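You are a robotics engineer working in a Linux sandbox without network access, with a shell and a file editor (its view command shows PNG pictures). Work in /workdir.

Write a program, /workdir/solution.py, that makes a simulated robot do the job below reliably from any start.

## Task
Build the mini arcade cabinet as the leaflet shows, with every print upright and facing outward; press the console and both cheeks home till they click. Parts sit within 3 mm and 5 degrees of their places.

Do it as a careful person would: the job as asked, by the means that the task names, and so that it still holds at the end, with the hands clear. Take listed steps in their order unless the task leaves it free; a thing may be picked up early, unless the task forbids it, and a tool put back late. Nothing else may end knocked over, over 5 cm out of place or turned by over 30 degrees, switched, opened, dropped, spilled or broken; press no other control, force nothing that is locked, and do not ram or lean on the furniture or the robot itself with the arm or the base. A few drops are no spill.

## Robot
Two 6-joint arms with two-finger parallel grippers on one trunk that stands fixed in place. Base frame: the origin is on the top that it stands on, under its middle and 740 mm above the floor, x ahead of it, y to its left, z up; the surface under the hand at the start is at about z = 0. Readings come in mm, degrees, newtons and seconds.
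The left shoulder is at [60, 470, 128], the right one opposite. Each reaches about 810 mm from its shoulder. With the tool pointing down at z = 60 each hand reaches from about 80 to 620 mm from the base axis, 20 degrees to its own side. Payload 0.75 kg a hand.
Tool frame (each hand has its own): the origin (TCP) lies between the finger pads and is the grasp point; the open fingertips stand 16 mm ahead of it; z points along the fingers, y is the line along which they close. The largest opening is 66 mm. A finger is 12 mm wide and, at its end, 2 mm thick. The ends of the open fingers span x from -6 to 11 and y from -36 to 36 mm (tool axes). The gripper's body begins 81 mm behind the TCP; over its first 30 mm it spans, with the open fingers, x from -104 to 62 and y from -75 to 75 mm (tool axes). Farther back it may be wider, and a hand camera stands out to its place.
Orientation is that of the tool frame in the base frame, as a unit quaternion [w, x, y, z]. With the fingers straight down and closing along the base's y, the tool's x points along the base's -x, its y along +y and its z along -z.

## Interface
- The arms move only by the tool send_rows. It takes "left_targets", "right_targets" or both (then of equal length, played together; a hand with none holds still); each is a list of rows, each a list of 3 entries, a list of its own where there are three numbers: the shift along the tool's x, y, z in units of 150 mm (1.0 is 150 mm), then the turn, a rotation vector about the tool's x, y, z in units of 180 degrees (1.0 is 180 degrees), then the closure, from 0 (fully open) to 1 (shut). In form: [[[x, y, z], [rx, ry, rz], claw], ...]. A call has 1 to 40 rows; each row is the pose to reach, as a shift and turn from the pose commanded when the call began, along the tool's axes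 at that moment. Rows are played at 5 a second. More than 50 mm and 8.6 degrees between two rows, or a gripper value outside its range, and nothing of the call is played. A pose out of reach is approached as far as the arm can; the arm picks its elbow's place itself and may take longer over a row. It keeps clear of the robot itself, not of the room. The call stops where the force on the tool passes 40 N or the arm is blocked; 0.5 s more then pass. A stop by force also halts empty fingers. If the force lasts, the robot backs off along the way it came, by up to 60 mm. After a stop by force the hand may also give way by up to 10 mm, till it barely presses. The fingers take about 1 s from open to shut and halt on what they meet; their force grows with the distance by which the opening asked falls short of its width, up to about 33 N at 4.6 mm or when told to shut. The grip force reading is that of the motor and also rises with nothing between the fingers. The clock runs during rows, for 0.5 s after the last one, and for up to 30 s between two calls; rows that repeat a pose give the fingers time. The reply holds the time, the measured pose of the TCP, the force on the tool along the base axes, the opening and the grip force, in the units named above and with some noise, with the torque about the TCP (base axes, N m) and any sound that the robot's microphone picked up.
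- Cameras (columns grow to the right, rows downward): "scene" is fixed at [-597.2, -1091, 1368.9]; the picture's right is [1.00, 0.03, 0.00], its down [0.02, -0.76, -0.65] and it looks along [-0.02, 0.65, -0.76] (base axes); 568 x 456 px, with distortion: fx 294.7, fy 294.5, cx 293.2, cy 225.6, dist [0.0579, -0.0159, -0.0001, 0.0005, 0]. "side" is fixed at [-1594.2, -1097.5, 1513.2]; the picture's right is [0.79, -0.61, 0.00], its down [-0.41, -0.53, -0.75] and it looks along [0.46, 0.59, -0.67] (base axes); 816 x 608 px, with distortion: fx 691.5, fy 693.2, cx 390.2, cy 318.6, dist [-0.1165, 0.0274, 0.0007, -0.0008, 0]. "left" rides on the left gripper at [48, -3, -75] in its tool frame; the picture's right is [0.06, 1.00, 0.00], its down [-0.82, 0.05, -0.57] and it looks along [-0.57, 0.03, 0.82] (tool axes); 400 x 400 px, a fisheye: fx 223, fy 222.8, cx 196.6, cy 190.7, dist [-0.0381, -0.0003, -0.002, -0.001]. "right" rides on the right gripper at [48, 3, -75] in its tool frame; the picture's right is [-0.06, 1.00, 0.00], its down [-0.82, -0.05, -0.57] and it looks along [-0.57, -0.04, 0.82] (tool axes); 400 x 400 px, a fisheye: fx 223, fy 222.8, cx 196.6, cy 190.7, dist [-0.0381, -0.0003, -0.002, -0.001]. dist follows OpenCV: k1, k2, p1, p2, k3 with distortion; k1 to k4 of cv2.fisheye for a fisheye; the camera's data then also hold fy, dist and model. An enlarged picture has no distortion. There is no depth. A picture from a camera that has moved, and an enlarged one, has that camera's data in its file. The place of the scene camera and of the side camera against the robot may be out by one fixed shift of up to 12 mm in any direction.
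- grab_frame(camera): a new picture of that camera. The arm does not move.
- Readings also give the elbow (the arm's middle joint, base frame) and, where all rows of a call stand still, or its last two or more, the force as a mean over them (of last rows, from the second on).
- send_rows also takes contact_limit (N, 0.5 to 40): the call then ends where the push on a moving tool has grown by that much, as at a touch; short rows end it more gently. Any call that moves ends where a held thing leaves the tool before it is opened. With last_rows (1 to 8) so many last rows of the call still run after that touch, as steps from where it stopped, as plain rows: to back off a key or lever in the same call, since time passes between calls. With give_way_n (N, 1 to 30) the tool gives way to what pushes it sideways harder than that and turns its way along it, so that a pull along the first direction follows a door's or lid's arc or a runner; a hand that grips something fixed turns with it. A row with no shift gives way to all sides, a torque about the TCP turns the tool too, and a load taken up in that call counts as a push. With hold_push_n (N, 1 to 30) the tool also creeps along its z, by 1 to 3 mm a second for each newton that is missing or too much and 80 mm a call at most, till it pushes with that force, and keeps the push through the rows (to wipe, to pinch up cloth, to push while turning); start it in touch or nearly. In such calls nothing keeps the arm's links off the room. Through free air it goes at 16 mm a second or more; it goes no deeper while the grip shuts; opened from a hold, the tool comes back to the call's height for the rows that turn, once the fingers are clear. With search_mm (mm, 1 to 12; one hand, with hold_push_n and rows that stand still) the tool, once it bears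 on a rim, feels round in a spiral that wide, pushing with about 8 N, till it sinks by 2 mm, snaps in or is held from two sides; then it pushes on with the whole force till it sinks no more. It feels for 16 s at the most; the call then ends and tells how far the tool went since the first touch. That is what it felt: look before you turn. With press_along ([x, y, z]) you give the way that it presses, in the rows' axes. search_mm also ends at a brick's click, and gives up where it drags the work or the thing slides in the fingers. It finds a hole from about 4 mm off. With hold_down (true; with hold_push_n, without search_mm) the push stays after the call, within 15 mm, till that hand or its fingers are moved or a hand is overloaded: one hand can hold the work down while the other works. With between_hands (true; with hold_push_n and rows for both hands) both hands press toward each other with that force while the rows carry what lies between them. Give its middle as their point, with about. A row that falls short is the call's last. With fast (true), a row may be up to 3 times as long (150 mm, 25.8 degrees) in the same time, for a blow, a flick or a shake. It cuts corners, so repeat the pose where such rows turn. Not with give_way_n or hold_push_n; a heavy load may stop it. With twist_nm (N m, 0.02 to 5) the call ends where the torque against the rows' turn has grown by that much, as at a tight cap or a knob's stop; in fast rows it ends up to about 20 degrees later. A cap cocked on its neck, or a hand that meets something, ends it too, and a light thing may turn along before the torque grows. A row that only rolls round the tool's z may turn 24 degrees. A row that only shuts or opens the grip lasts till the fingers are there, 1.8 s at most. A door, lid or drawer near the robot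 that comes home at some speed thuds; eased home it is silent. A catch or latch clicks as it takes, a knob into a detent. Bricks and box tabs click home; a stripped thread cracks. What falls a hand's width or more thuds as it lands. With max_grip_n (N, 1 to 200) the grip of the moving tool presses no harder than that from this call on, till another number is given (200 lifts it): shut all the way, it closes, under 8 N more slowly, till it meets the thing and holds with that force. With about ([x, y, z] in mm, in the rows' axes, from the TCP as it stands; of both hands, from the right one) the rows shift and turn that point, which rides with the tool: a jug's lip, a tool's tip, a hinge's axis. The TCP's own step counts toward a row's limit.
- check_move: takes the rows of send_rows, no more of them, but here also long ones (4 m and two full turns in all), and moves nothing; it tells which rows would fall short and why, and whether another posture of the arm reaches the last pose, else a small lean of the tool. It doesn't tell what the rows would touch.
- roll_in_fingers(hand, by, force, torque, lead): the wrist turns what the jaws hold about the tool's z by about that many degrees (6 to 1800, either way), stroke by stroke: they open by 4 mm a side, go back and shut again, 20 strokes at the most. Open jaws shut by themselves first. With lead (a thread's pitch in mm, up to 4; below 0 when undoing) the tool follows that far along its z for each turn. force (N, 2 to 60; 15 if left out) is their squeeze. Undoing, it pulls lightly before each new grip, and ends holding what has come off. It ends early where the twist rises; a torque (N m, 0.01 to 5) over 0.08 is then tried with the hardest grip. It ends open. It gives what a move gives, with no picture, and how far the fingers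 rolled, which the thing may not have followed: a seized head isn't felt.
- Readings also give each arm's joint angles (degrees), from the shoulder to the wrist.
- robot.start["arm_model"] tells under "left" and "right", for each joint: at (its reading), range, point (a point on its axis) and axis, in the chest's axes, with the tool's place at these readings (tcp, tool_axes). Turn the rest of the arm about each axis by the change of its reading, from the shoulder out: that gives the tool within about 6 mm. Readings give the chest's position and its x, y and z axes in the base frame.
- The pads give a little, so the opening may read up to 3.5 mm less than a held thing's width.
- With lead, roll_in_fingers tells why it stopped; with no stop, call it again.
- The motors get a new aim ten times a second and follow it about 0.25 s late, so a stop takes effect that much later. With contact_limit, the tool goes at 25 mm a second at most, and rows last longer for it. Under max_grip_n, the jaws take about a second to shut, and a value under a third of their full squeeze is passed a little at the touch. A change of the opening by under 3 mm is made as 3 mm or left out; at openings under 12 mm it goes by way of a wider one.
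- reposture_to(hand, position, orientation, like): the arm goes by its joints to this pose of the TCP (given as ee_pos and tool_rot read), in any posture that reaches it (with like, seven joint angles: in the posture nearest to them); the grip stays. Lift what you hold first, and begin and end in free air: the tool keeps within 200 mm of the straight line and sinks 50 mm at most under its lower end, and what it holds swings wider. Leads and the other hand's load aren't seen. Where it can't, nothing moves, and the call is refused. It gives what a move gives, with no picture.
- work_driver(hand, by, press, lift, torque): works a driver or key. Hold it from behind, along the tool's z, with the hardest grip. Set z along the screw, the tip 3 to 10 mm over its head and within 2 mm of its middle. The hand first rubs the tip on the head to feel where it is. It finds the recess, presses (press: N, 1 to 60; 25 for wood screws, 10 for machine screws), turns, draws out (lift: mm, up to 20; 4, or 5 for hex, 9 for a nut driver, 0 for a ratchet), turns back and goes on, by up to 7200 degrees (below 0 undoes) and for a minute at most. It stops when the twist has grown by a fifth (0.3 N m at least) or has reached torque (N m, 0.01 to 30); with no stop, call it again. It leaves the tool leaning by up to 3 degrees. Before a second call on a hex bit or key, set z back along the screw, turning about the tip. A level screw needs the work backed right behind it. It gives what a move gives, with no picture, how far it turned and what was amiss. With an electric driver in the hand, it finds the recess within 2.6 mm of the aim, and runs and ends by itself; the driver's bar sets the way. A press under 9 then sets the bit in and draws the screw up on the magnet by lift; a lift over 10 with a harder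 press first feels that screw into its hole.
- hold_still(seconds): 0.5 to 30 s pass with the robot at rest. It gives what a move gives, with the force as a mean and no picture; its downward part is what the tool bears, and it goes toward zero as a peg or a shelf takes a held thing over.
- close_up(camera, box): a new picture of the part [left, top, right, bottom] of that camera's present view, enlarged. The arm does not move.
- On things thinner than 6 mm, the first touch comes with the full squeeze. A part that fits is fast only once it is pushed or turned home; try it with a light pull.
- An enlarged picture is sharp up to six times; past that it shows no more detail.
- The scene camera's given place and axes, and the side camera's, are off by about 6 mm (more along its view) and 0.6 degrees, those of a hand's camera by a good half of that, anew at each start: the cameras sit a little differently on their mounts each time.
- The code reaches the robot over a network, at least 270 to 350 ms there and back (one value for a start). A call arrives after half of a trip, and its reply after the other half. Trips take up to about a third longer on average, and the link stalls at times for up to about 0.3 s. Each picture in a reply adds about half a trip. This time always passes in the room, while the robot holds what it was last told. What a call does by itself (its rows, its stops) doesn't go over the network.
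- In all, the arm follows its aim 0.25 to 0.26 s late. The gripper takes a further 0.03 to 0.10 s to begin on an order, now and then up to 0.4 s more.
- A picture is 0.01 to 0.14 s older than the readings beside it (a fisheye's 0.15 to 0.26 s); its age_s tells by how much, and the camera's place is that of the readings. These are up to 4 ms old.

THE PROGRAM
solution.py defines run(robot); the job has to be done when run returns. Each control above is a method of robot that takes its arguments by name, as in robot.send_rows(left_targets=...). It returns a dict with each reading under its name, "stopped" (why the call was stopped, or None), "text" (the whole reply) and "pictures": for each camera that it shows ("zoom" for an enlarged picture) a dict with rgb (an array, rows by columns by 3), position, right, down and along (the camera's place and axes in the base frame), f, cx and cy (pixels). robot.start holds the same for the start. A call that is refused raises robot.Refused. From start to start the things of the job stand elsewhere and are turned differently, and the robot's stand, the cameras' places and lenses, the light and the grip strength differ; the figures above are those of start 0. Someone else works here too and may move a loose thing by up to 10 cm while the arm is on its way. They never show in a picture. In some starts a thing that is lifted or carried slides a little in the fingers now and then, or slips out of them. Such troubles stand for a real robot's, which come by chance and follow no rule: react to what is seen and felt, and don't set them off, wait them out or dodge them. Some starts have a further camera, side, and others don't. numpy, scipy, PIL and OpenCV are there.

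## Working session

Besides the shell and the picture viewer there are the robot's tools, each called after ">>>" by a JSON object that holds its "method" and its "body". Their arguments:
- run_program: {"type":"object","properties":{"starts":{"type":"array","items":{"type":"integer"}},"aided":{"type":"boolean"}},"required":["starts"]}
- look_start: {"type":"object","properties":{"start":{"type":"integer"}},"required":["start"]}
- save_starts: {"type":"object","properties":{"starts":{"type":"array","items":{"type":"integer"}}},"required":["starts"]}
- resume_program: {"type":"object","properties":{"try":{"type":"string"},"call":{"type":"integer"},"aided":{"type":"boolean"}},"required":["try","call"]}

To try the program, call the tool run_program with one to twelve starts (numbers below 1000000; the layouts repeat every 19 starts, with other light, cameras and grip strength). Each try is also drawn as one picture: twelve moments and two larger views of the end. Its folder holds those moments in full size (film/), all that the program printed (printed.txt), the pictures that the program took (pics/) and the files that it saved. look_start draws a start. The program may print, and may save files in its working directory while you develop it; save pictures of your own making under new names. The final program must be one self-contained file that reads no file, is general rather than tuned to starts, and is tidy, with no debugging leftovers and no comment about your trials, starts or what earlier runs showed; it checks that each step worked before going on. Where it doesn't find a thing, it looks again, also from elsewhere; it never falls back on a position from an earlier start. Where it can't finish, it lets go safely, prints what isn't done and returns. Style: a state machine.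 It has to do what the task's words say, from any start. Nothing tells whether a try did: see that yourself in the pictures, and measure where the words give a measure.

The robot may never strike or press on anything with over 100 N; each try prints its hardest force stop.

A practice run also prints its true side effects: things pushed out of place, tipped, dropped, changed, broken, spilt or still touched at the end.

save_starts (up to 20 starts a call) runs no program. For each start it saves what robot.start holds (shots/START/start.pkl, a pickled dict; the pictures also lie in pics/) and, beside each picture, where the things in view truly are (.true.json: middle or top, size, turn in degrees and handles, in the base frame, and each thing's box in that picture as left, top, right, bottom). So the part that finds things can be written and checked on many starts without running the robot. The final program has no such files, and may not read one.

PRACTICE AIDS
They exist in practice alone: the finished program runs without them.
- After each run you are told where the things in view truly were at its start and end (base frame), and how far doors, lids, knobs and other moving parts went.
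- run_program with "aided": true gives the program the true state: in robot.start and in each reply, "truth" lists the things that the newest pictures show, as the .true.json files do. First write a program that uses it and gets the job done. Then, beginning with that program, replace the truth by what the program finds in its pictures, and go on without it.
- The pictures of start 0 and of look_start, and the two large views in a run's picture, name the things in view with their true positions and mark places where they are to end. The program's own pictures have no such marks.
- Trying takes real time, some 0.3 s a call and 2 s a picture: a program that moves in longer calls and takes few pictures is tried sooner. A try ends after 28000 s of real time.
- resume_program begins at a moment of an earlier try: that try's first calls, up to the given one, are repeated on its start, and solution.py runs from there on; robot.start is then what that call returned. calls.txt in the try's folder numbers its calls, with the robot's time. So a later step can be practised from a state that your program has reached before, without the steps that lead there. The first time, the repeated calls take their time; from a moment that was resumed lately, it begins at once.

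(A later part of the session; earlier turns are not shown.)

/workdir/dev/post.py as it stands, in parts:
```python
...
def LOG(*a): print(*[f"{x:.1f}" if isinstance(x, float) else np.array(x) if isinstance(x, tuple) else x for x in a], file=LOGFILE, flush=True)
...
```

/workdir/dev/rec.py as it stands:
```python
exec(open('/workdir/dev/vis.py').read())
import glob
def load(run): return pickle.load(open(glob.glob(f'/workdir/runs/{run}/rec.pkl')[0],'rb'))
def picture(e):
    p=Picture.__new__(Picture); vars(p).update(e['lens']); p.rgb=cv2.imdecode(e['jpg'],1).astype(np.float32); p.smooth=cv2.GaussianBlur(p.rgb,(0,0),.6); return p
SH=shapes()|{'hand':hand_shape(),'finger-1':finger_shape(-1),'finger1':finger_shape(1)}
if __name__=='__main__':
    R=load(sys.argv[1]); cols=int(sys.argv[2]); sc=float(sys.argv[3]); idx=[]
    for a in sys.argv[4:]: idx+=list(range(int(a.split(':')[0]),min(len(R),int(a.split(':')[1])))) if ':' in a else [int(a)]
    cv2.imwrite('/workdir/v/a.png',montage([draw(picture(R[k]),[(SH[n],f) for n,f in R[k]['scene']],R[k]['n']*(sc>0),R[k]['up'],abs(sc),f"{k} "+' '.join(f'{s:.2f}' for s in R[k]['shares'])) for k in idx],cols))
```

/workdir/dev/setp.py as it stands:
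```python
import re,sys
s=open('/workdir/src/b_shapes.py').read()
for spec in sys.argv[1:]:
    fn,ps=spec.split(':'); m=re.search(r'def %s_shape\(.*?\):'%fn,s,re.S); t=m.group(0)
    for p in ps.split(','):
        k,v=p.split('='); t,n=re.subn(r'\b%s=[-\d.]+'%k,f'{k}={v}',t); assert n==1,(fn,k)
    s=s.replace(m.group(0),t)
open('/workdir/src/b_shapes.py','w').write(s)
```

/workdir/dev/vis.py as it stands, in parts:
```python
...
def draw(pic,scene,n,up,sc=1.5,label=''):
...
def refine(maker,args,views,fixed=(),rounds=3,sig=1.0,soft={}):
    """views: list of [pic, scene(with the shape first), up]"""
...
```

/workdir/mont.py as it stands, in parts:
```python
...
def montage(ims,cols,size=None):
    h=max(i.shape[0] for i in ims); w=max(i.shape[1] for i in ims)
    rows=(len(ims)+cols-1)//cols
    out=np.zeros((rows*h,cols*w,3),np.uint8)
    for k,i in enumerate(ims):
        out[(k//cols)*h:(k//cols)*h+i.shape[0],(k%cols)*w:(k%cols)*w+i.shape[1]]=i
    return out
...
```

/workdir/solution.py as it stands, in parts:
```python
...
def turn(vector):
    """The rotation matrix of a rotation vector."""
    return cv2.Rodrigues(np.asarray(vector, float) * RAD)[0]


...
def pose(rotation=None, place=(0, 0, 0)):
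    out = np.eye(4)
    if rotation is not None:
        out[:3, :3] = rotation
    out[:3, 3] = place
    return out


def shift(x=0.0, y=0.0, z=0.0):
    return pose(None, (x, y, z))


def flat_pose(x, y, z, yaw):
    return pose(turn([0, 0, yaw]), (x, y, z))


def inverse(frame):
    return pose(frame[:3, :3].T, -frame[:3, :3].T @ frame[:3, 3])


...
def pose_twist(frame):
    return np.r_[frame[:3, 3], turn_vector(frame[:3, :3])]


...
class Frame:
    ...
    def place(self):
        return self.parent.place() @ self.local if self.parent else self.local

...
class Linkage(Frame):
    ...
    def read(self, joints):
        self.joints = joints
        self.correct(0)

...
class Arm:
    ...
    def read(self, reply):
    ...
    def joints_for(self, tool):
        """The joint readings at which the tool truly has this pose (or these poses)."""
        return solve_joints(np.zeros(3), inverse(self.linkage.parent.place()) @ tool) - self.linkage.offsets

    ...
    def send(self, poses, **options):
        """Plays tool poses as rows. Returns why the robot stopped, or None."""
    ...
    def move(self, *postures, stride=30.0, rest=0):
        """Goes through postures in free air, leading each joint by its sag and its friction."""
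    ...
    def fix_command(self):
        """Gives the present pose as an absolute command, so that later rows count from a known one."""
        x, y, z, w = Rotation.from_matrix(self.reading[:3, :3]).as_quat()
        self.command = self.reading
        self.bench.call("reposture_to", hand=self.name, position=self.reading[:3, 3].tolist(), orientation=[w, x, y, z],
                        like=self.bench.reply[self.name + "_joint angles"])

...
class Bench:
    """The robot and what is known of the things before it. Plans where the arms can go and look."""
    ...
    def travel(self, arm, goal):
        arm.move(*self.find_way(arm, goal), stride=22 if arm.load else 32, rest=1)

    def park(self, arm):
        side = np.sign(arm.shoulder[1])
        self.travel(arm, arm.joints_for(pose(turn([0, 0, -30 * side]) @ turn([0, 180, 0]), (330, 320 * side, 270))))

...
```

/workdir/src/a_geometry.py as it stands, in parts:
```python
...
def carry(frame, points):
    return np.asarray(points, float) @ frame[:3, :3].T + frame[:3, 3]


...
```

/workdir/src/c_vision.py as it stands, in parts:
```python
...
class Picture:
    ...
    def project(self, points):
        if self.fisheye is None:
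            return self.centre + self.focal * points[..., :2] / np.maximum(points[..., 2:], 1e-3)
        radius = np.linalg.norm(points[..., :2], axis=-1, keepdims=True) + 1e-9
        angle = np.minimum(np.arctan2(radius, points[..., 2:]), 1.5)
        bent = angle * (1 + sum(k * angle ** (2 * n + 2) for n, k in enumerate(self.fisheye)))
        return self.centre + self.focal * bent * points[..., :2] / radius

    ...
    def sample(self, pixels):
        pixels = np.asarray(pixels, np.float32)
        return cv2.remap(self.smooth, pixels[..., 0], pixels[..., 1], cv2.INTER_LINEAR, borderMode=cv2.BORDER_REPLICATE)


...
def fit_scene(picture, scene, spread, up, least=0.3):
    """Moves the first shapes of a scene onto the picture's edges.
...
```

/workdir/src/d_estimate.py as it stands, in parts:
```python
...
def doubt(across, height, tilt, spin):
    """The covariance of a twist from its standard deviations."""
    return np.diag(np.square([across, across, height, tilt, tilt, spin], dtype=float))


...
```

View /workdir/v/a.png

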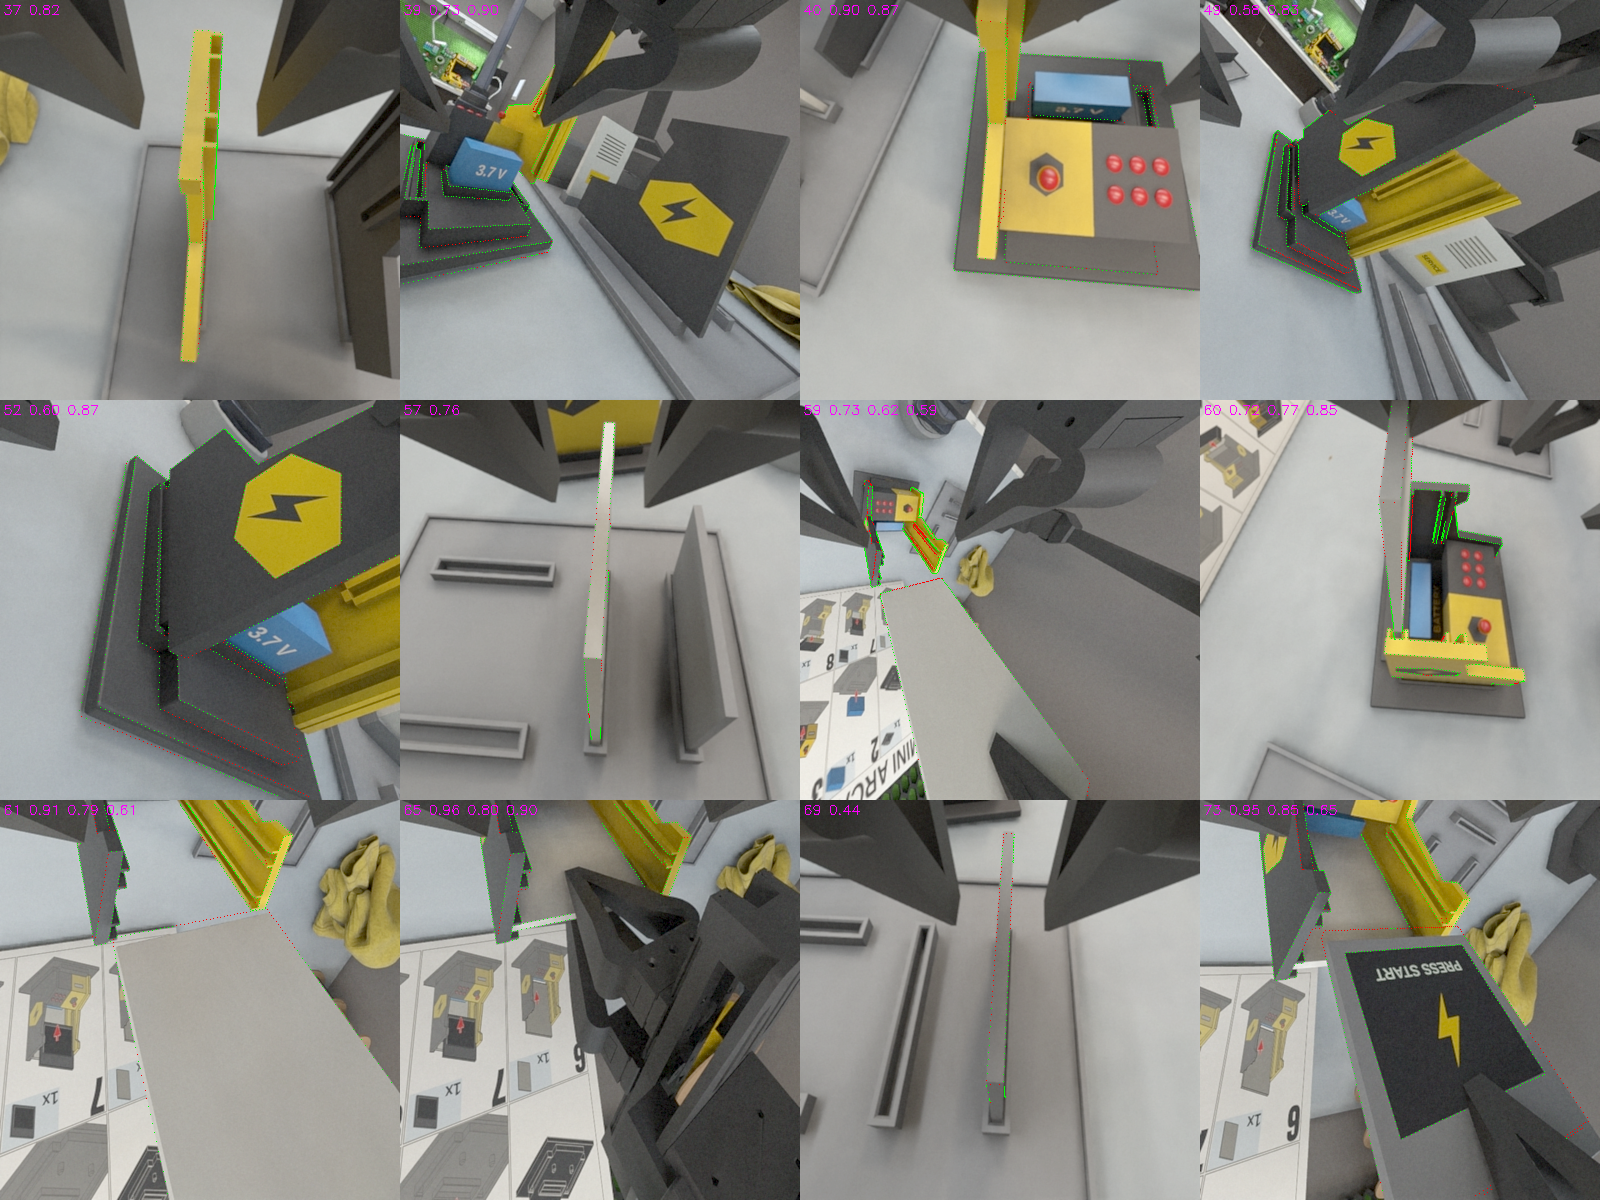

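```bash
cd /workdir
cat > dev/e5.py <<'E'
def main(robot):
    b=Bench(robot); L=b.left; rng=np.random.default_rng(1)
    for a in b.arms: a.fix_command()
    b.park(b.right)
    goal=flat_pose(200,15,160,-76); g=pose(turn([0,168,0]),(0,0,124)); point=inverse(g)
    b.travel(L,L.joints_for(shift(z=20)@goal@g))
    off=lambda: pose_twist(inverse(goal)@L.tool.place()@point)
    for trial in range(12):
        gain=(.4,.7,1.0)[trial%3]
        L.move(L.joints_for(shift(*rng.normal(size=2)*4,30)@goal@g))
        L.move(L.joints_for(shift(*rng.normal(size=2)*1.5,14)@goal@g),stride=6)
        rows=[off()]
        for k in range(14):
            o=off(); d=goal[:3,:3]@np.r_[-gain*o[:2],-1.3]
            L.send([shift(*d)@L.command]); rows.append(off())
        rows=np.array(rows); LOG(gain); LOG(rows.T[[0,1,2,4]])
E
cat src/*.py dev/e5.py dev/post.py > solution.py
cat > /tmp/scr.py <<'E'
exec(open('/workdir/dev/rec.py').read().split("if __name__")[0])
from scipy.optimize import least_squares
R=load('009_start5'); e=R[73]; p=picture(e)
im=(255*(p.rgb[::-1,::-1,::-1]/255)**.6).astype(np.uint8)
R2=load('009_start15'); ims=[im]+[(255*(picture(x).rgb[::-1,::-1,::-1]/255)**.6).astype(np.uint8) for x in (R[71],R2[69],R2[71])]
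cv2.imwrite('/workdir/v/a.png',montage([cv2.resize(i,None,fx=2,fy=2,interpolation=cv2.INTER_CUBIC) for i in ims[:3:2]],2))
E
export OMP_NUM_THREADS=1; python /tmp/scr.py
```

```text
(no output)
```

View /workdir/v/a.png

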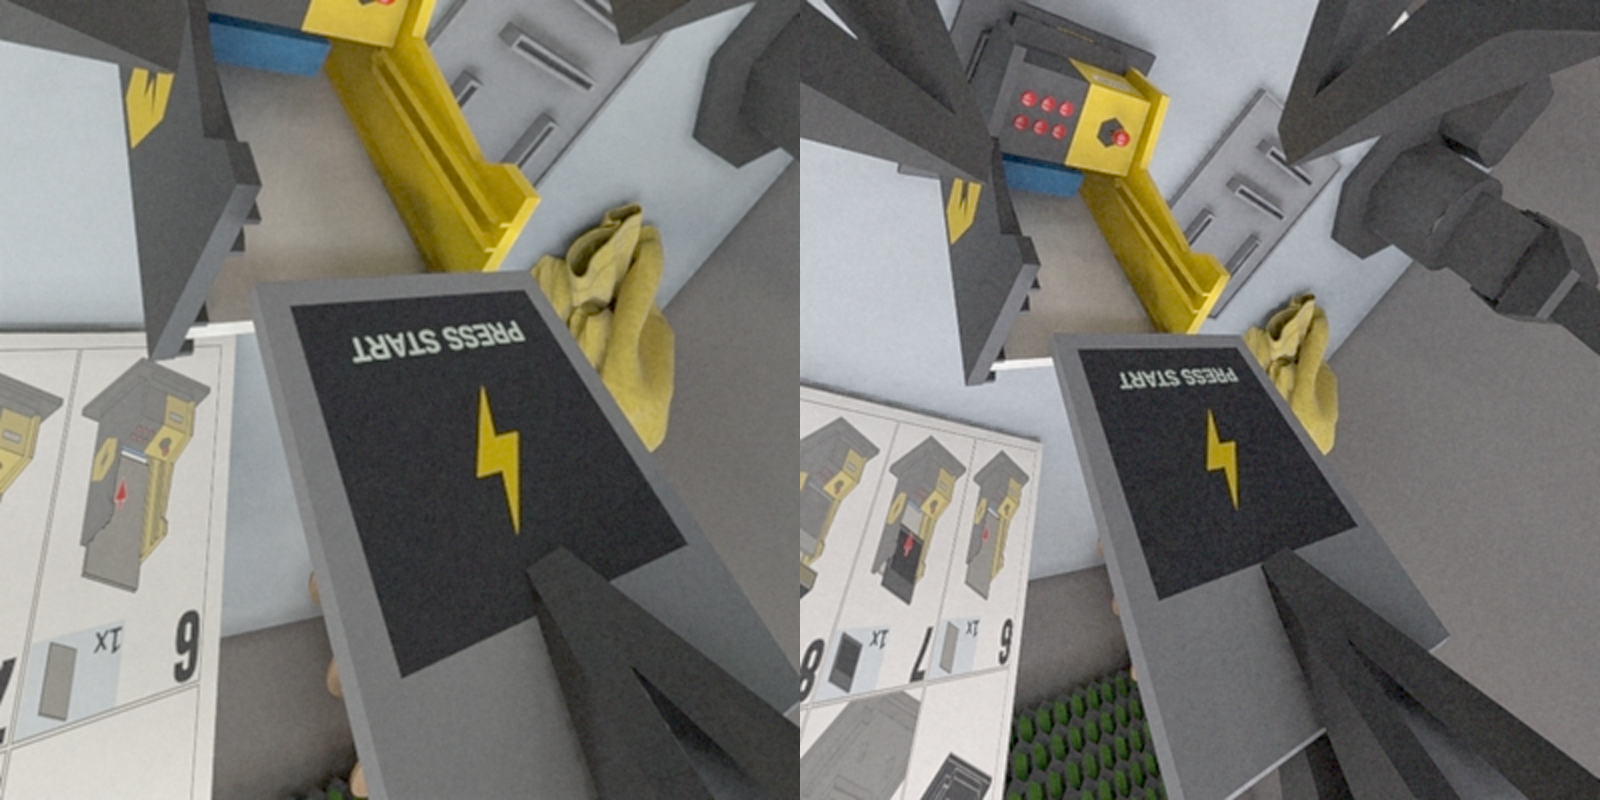

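>>> {"method": "run_program", "body": {"starts": [5,15], "aided": true}}

```text
start 5: the program ran to its end; ended at 212 s after 196 calls; force stops 0; side effects: none; picture: runs/010_start5/film.png
truly, at the start (base frame, mm): cabinet plinth middle [236.0, 5.0, 15.0], turned 18.0 degrees; battery pack middle [204.0, -260.0, 22.0], turned -90.0 degrees; service panel middle [172.0, 200.0, 74.0], turned -90.0 degrees; screen panel middle [128.0, 200.0, 49.0], turned -90.0 degrees; marquee roof middle [134.0, -260.0, 17.0], turned -90.0 degrees; control console middle [272.0, -260.0, 37.0], turned -90.0 degrees; yellow side cheek middle [243.0, 240.0, 80.0], turned -90.0 degrees; black side cheek middle [243.0, 160.0, 80.0], turned -90.0 degrees; mini cabinet leaflet middle [537.0, -47.0, 133.0], turned -82.0 degrees; panel rack middle [200.0, 200.0, 10.0], turned -90.0 degrees; yellow t-shirt middle [349.0, 467.0, 32.0], its own corners (two of the hem, then the upper outer ends) [[344.0, 546.0, 1.0], [353.0, 474.0, 1.0], [251.0, 418.0, 1.0], [426.0, 522.0, 1.0]], the middle of its top edge [327.0, 383.0, 5.0], 20% lying open; cabinet parts tray middle [200.0, -260.0, 6.0], turned -90.0 degrees; yellow filament spool middle [630.0, 501.0, 90.0], turned -105.0 degrees; black filament spool middle [630.0, 505.0, 30.0], turned -65.0 degrees
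truly, at the end (base frame, mm): cabinet plinth middle [236.0, 5.0, 15.0], turned 18.0 degrees; battery pack middle [204.0, -260.0, 22.0], turned -90.0 degrees; service panel middle [172.0, 200.0, 74.0], turned -90.0 degrees; screen panel middle [128.0, 200.0, 49.0], turned -90.0 degrees; marquee roof middle [134.0, -260.0, 17.0], turned -90.0 degrees; control console middle [272.0, -260.0, 37.0], turned -90.0 degrees; yellow side cheek middle [243.0, 240.0, 80.0], turned -90.0 degrees; black side cheek middle [243.0, 160.0, 80.0], turned -90.0 degrees; cabinet parts tray middle [200.0, -260.0, 6.0], turned -90.0 degrees; panel rack middle [200.0, 200.0, 10.0], turned -90.0 degrees; mini cabinet leaflet middle [537.0, -47.0, 133.0], turned -82.0 degrees
cpu 1.186129508

start 15: the program ran to its end; ended at 211 s after 196 calls; force stops 0; side effects: none; picture: runs/010_start15/film.png
truly, at the start (base frame, mm): cabinet plinth middle [174.0, 9.0, 15.0], turned -40.0 degrees; battery pack middle [204.0, -210.0, 22.0], turned -90.0 degrees; service panel middle [172.0, 250.0, 74.0], turned -90.0 degrees; screen panel middle [128.0, 250.0, 49.0], turned -90.0 degrees; marquee roof middle [134.0, -210.0, 17.0], turned -90.0 degrees; control console middle [272.0, -210.0, 37.0], turned -90.0 degrees; yellow side cheek middle [243.0, 290.0, 80.0], turned -90.0 degrees; black side cheek middle [243.0, 210.0, 80.0], turned -90.0 degrees; mini cabinet leaflet middle [549.0, 15.0, 133.0], turned -102.0 degrees; cabinet parts tray middle [200.0, -210.0, 6.0], turned -90.0 degrees; yellow t-shirt middle [349.0, 517.0, 32.0], its own corners (two of the hem, then the upper outer ends) [[345.0, 596.0, 1.0], [353.0, 524.0, 1.0], [251.0, 468.0, 1.0],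 [426.0, 572.0, 1.0]], the middle of its top edge [327.0, 433.0, 5.0], 20% lying open; panel rack middle [200.0, 250.0, 10.0], turned -90.0 degrees; yellow filament spool middle [630.0, 551.0, 90.0], turned -105.0 degrees
truly, at the end (base frame, mm): cabinet plinth middle [174.0, 9.0, 15.0], turned -40.0 degrees; battery pack middle [204.0, -210.0, 22.0], turned -90.0 degrees; service panel middle [172.0, 250.0, 74.0], turned -90.0 degrees; screen panel middle [128.0, 250.0, 49.0], turned -90.0 degrees; marquee roof middle [134.0, -210.0, 17.0], turned -90.0 degrees; control console middle [272.0, -210.0, 37.0], turned -90.0 degrees; yellow side cheek middle [243.0, 290.0, 80.0], turned -90.0 degrees; black side cheek middle [243.0, 210.0, 80.0], turned -90.0 degrees; cabinet parts tray middle [200.0, -210.0, 6.0], turned -90.0 degrees; panel rack middle [200.0, 250.0, 10.0], turned -90.0 degrees; mini cabinet leaflet middle [549.0, 15.0, 133.0], turned -102.0 degrees; mug middle [640.0, -530.0, 48.0], turned -50.0 degrees
cpu 1.182270967
```

```bash
cd /workdir && head -45 runs/010_start5/log.txt; python - <<'E'
import numpy as np,re
for s in (5,15):
    t=open(f'/workdir/runs/010_start{s}/log.txt').read(); t=t[t.index('0.4\n[['):]
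    v=np.array([float(x) for x in re.findall(r'-?\d+\.\d',t)]).reshape(12,-1)
    for g in (.4,.7,1.):
        a=v[v[:,0]==g,1:].reshape(-1,4,15); print(s,g,np.sqrt((a[:,:2,6:]**2).mean((0,2))).round(2),abs(a[:,:2,6:]).max((0,2)))
E
```

```text
0.4
[[ 2.3  0.9  0.6  0.8  0.8  0.7  0.2  0.7 -0.5  0.2 -0.1 -0.4 -0.9  0.3  0.6]
 [-0.8 -0.7 -1.1 -1.2 -1.4 -1.1 -1.2 -0.3 -0.1 -0.3 -0.4 -0.2 -0.2  0.7  0.7]
 [12.5 10.1  9.1  7.8  7.0  5.1  3.8  2.4  1.4  0.4 -1.6 -2.9 -3.8 -4.8 -5.9]
 [ 0.1  0.4  0.3  0.3  0.3  0.3  0.3  0.3  0.3  0.2  0.3  0.3  0.3  0.2  0.2]]
0.7
[[ 0.8  0.6 -0.9 -0.5 -0.1 -0.9  0.1 -0.1  0.5  0.6 -0.1  0.5 -0.6 -0.3 -0.3]
 [ 0.1  0.3  0.1  0.1  0.2 -0.2 -0.0 -0.1 -0.1  0.1 -0.3  0.0  0.1 -0.0 -0.1]
 [12.4 11.4 10.5 10.2  8.5  6.3  6.1  3.5  2.2  1.9 -0.5 -1.4 -3.0 -4.0 -5.5]
 [ 0.4  0.4  0.4  0.3  0.3  0.4  0.2  0.3  0.3  0.4  0.4  0.4  0.4  0.4  0.4]]
1.0
[[ 0.5  0.3 -0.6  0.3  0.5 -0.7 -0.8  0.6  0.8 -0.3 -0.6 -0.2 -0.2  0.2  0.2]
 [ 1.3  1.3  0.8 -0.4 -1.2 -1.4 -0.6 -0.2  0.8  0.5  0.7  0.9 -0.3 -0.2 -0.1]
 [12.3 11.3 10.0  8.9  7.2  6.3  6.3  6.8  5.4  1.3  0.1 -1.5 -2.1 -4.3 -5.5]
 [ 0.4  0.5  0.5  0.4  0.4  0.4  0.4  0.1  0.1  0.5  0.5  0.5  0.5  0.5  0.5]]
0.4
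[[-0.0 -0.1 -0.1  0.8  0.8 -0.4 -0.2 -0.4  0.1  1.0  0.2 -0.2 -0.3 -0.8 -0.3]
 [-0.6 -0.6 -0.7 -0.7 -0.6 -0.5  0.5  0.6  0.4  0.6  0.4  0.6  0.6  0.6  0.6]
 [11.4 10.2  9.4  7.9  6.8  5.6  4.3  2.8  2.8  2.7 -1.2 -2.5 -3.3 -5.3 -5.2]
 [ 0.3  0.3  0.3  0.2  0.2  0.3  0.3  0.3  0.2 -0.0  0.3  0.3  0.3  0.3  0.2]]
0.7
[[ 2.1  1.1  0.5 -1.3 -0.7  0.5  0.4 -0.5 -0.1  0.3 -0.1  0.1 -0.8 -0.6 -0.5]
 [-1.1 -1.4 -1.2  0.1  0.2  0.4  0.5  0.2  0.4  0.2  0.4  0.3 -0.3 -0.5 -0.5]
 [13.4 12.0 10.7  9.4  9.5  6.9  5.8  3.8  3.0  1.2  0.1 -0.5 -2.7 -3.4 -3.8]
 [ 0.6  0.6  0.6  0.6  0.5  0.4  0.4  0.5  0.4  0.4  0.4  0.4  0.4  0.4  0.4]]
1.0
[[-0.1  0.2  0.1  0.8 -0.4  0.5  0.4 -1.3 -1.1  0.0  1.2 -0.0 -0.1  0.2 -0.7]
 [ 1.1  1.3  1.1  1.5 -1.0 -1.3 -0.2 -0.4  0.5 -0.0  0.3  0.3  0.4  0.6  0.1]
 [12.7 10.9  9.5  8.8  7.7  7.3  6.4  3.6  3.7  3.9  3.5 -1.7 -3.1 -4.6 -5.9]
 [ 0.6  0.5  0.6  0.5  0.5  0.3  0.4  0.5  0.5  0.3  0.0  0.5  0.5  0.5  0.6]]
0.4
[[ 3.0  1.0  1.1  0.5  0.1  0.2 -0.3 -0.4 -0.4  0.4 -0.7 -0.4 -0.3  0.6 -0.7]
 [-1.9 -1.3 -0.9 -0.3 -0.2 -0.0 -0.4 -0.1  0.1  0.1 -0.1 -0.1  0.1  0.1 -0.3]
 [11.9 10.5  9.1  7.5  6.7  5.7  3.8  2.8  0.6  0.5 -1.3 -1.7 -3.0 -4.2 -6.4]
 [ 0.4  0.4  0.4  0.3  0.3  0.3  0.4  0.3  0.3  0.2  0.3  0.3  0.3  0.2  0.4]]
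0.7
[[ 4.3  1.1  0.2 -0.1  0.6 -0.3 -0.9 -0.0 -0.4 -0.2  0.6  0.1  0.0 -0.1  0.3]
 [ 2.6  2.7  2.9 -0.7 -0.4 -0.6 -0.5 -0.5 -0.2  0.3  0.1  0.2  0.2  0.4  0.4]
 [14.7 10.4  9.5  6.9  7.0  4.9  3.8  3.5  0.4  0.5  0.1 -2.0 -4.1 -4.7 -6.7]
 [-0.2  0.2  0.1  0.2  0.0  0.3  0.3 -0.0  0.1  0.1 -0.0  0.1  0.1  0.1  0.1]]
1.0
[[ -0.9  -0.5   0.1   1.0  -0.1  -0.3   0.5   0.3  -0.0  -0.9  -0.2   0.3  -0.6  -0.7  -0.1]
 [  1.4  -0.4  -0.7  -0.8  -1.2  -0.0   0.1   0.2   0.6   0.4   0.4   0.4   0.3   0.1   0.0]
 [ 17.1  14.4  11.9  10.1   5.6   3.4   3.1   0.1  -2.9  -5.9  -5.8  -7.0 -11.2 -11.4 -11.3]
 [ -0.3  -0.1  -0.0  -0.1   0.4   0.5   0.4   0.6   0.7   1.1   0.9   0.9   1.2   1.2   1.1]]
5 0.4 [0.52 0.45] [1.2 1.2]
5 0.7 [0.41 0.27] [0.9 0.5]
5 1.0 [0.53 0.4 ] [1.3 0.9]
15 0.4 [0.46 0.48] [1.1 1. ]
15 0.7 [0.37 0.68] [0.7 1.2]
15 1.0 [0.52 0.6 ] [1.5 1.2]
```

```bash
cd /workdir; python dev/setp.py screen:l0=6,l1=66 && cat > /tmp/scr.py <<'E'
exec(open('/workdir/dev/rec.py').read().split("if __name__")[0])
views=[]
for run,idx in (('009_start5',(71,73,74)),('009_start15',(69,71,72))):
    R=load(run)
    for k in idx:
        e=R[k]; p=picture(e); sc=[(SH[n],f) for n,f in e['scene'] if n!='screen']; f=[f for n,f in e['scene'] if n=='screen'][0]
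        best=max((fit_scene(p,[(SH['screen'],f@shift(z=z))]+sc,doubt(2,2,1.5,1.5),e['up']) for z in (0,3,6)),key=lambda r:r[2][0])
        print(k,best[2]); views.append([p,[(SH['screen'],best[0][0])]+sc,e['up']])
        P=p.project(carry(best[0][0],[[[38,-2,40],[25,-2,78],[-25,-2,3],[25,-2,40]]])); print(p.sample(P)[0].round().tolist())
P=refine(screen_shape,(),views,fixed=('w','t'),sig=2)
cv2.imwrite('/workdir/v/a.png',montage([draw(p,sc,1,up,1) for p,sc,up in views[:4]],4))
E
export OMP_NUM_THREADS=1; python /tmp/scr.py
```

```text
71 [np.float64(0.7439521511478421)]
[[65.0, 66.0, 67.0], [61.0, 61.0, 61.0], [69.0, 69.0, 68.0], [14.0, 17.0, 17.0]]
73 [np.float64(0.7610284169370282)]
[[73.0, 73.0, 74.0], [65.0, 65.0, 63.0], [73.0, 73.0, 74.0], [16.0, 16.0, 17.0]]
74 [np.float64(0.7264552056819684)]
[[69.0, 70.0, 68.0], [64.0, 64.0, 64.0], [71.0, 73.0, 72.0], [16.0, 18.0, 18.0]]
69 [np.float64(0.6450138145142951)]
[[60.0, 61.0, 63.0], [60.0, 60.0, 62.0], [69.0, 67.0, 70.0], [14.0, 14.0, 17.0]]
71 [np.float64(0.7395968620051079)]
[[57.0, 56.0, 59.0], [56.0, 55.0, 57.0], [60.0, 59.0, 61.0], [13.0, 14.0, 15.0]]
72 [np.float64(0.7422126874570782)]
[[59.0, 59.0, 63.0], [53.0, 54.0, 55.0], [61.0, 60.0, 61.0], [11.0, 10.0, 11.0]]
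0 6 rms 0.337 share 0.728
1 6 rms 0.317 share 0.75
2 6 rms 0.219 share 0.777
h=87.09(0.34), lx=34.97(0.05), l0=6.17(0.10), l1=63.96(0.28)
```

View /workdir/v/a.png

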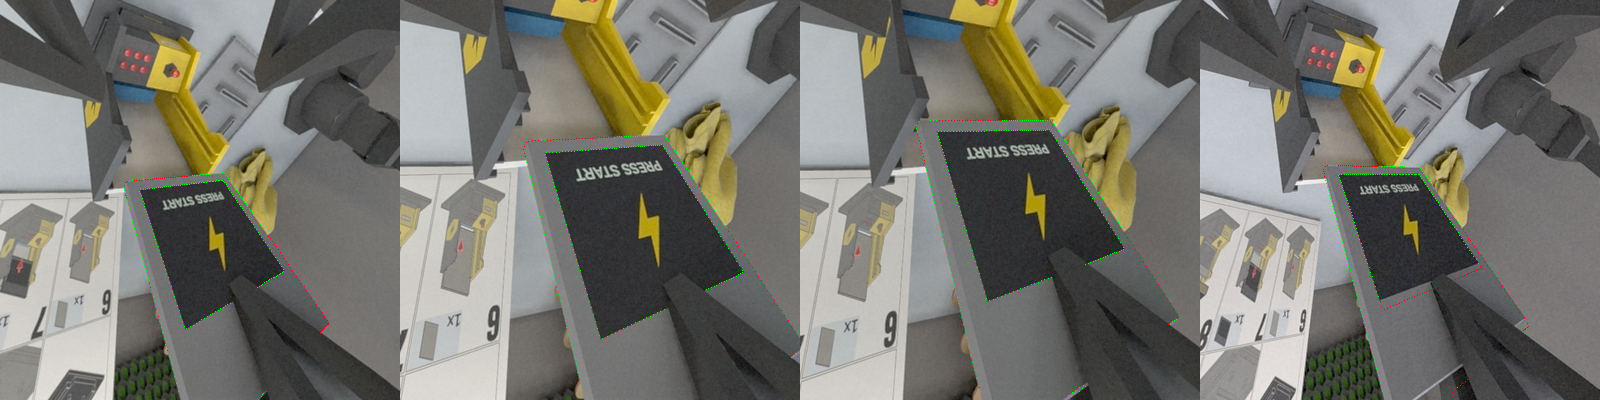

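```bash
cd /workdir && ls -la . src dev && wc -l src/*.py dev/*.py
```

```text
.:
total 96
drwxr-xr-x  9 agent agent  4096 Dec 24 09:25 .
drwxr-xr-x 22 root  root   4096 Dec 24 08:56 ..
drwxr-xr-x  2 agent agent  4096 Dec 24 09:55 dev
-rw-r--r--  1 agent agent   839 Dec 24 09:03 mont.py
drwxr-xr-x  2 agent agent  4096 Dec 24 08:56 pics
drwxr-xr-x 17 agent agent  4096 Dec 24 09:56 runs
drwxr-xr-x 21 agent agent  4096 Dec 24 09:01 shots
-rw-r--r--  1 agent agent 51095 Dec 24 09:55 solution.py
drwxr-xr-x  2 agent agent  4096 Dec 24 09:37 src
drwxr-xr-x  3 agent agent  4096 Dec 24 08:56 start0
drwxr-xr-x  2 agent agent  4096 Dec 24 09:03 v

dev:
total 76
drwxr-xr-x 2 agent agent 4096 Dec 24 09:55 .
drwxr-xr-x 9 agent agent 4096 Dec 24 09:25 ..
-rw-r--r-- 1 agent agent 1285 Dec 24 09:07 ba.py
-rw-r--r-- 1 agent agent 4434 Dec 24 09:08 base0.py
-rw-r--r-- 1 agent agent 2200 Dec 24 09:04 e1.py
-rw-r--r-- 1 agent agent 2539 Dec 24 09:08 e2.py
-rw-r--r-- 1 agent agent 2081 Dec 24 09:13 e3.py
-rw-r--r-- 1 agent agent 1350 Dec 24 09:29 e4.py
-rw-r--r-- 1 agent agent  777 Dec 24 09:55 e5.py
-rw-r--r-- 1 agent agent 9536 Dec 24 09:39 job0.py
-rw-r--r-- 1 agent agent 2318 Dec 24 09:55 mock.py
-rw-r--r-- 1 agent agent 2240 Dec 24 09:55 post.py
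-rw-r--r-- 1 agent agent  849 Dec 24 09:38 rec.py
-rw-r--r-- 1 agent agent  364 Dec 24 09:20 setp.py
-rw-r--r-- 1 agent agent  561 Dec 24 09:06 show.py
-rw-r--r-- 1 agent agent 3728 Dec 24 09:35 vis.py

src:
total 64
drwxr-xr-x 2 agent agent  4096 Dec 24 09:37 .
drwxr-xr-x 9 agent agent  4096 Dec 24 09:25 ..
-rw-r--r-- 1 agent agent  2409 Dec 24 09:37 a_geometry.py
-rw-r--r-- 1 agent agent 10433 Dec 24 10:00 b_shapes.py
-rw-r--r-- 1 agent agent 11208 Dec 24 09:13 c_vision.py
-rw-r--r-- 1 agent agent  8429 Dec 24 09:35 d_estimate.py
-rw-r--r-- 1 agent agent 15594 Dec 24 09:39 e_arms.py
   96 src/a_geometry.py
  204 src/b_shapes.py
  204 src/c_vision.py
  182 src/d_estimate.py
  282 src/e_arms.py
   22 dev/ba.py
   96 dev/base0.py
   32 dev/e1.py
   44 dev/e2.py
   32 dev/e3.py
   26 dev/e4.py
   16 dev/e5.py
  158 dev/job0.py
   35 dev/mock.py
   31 dev/post.py
   10 dev/rec.py
    8 dev/setp.py
   11 dev/show.py
   52 dev/vis.py
 1541 total
```

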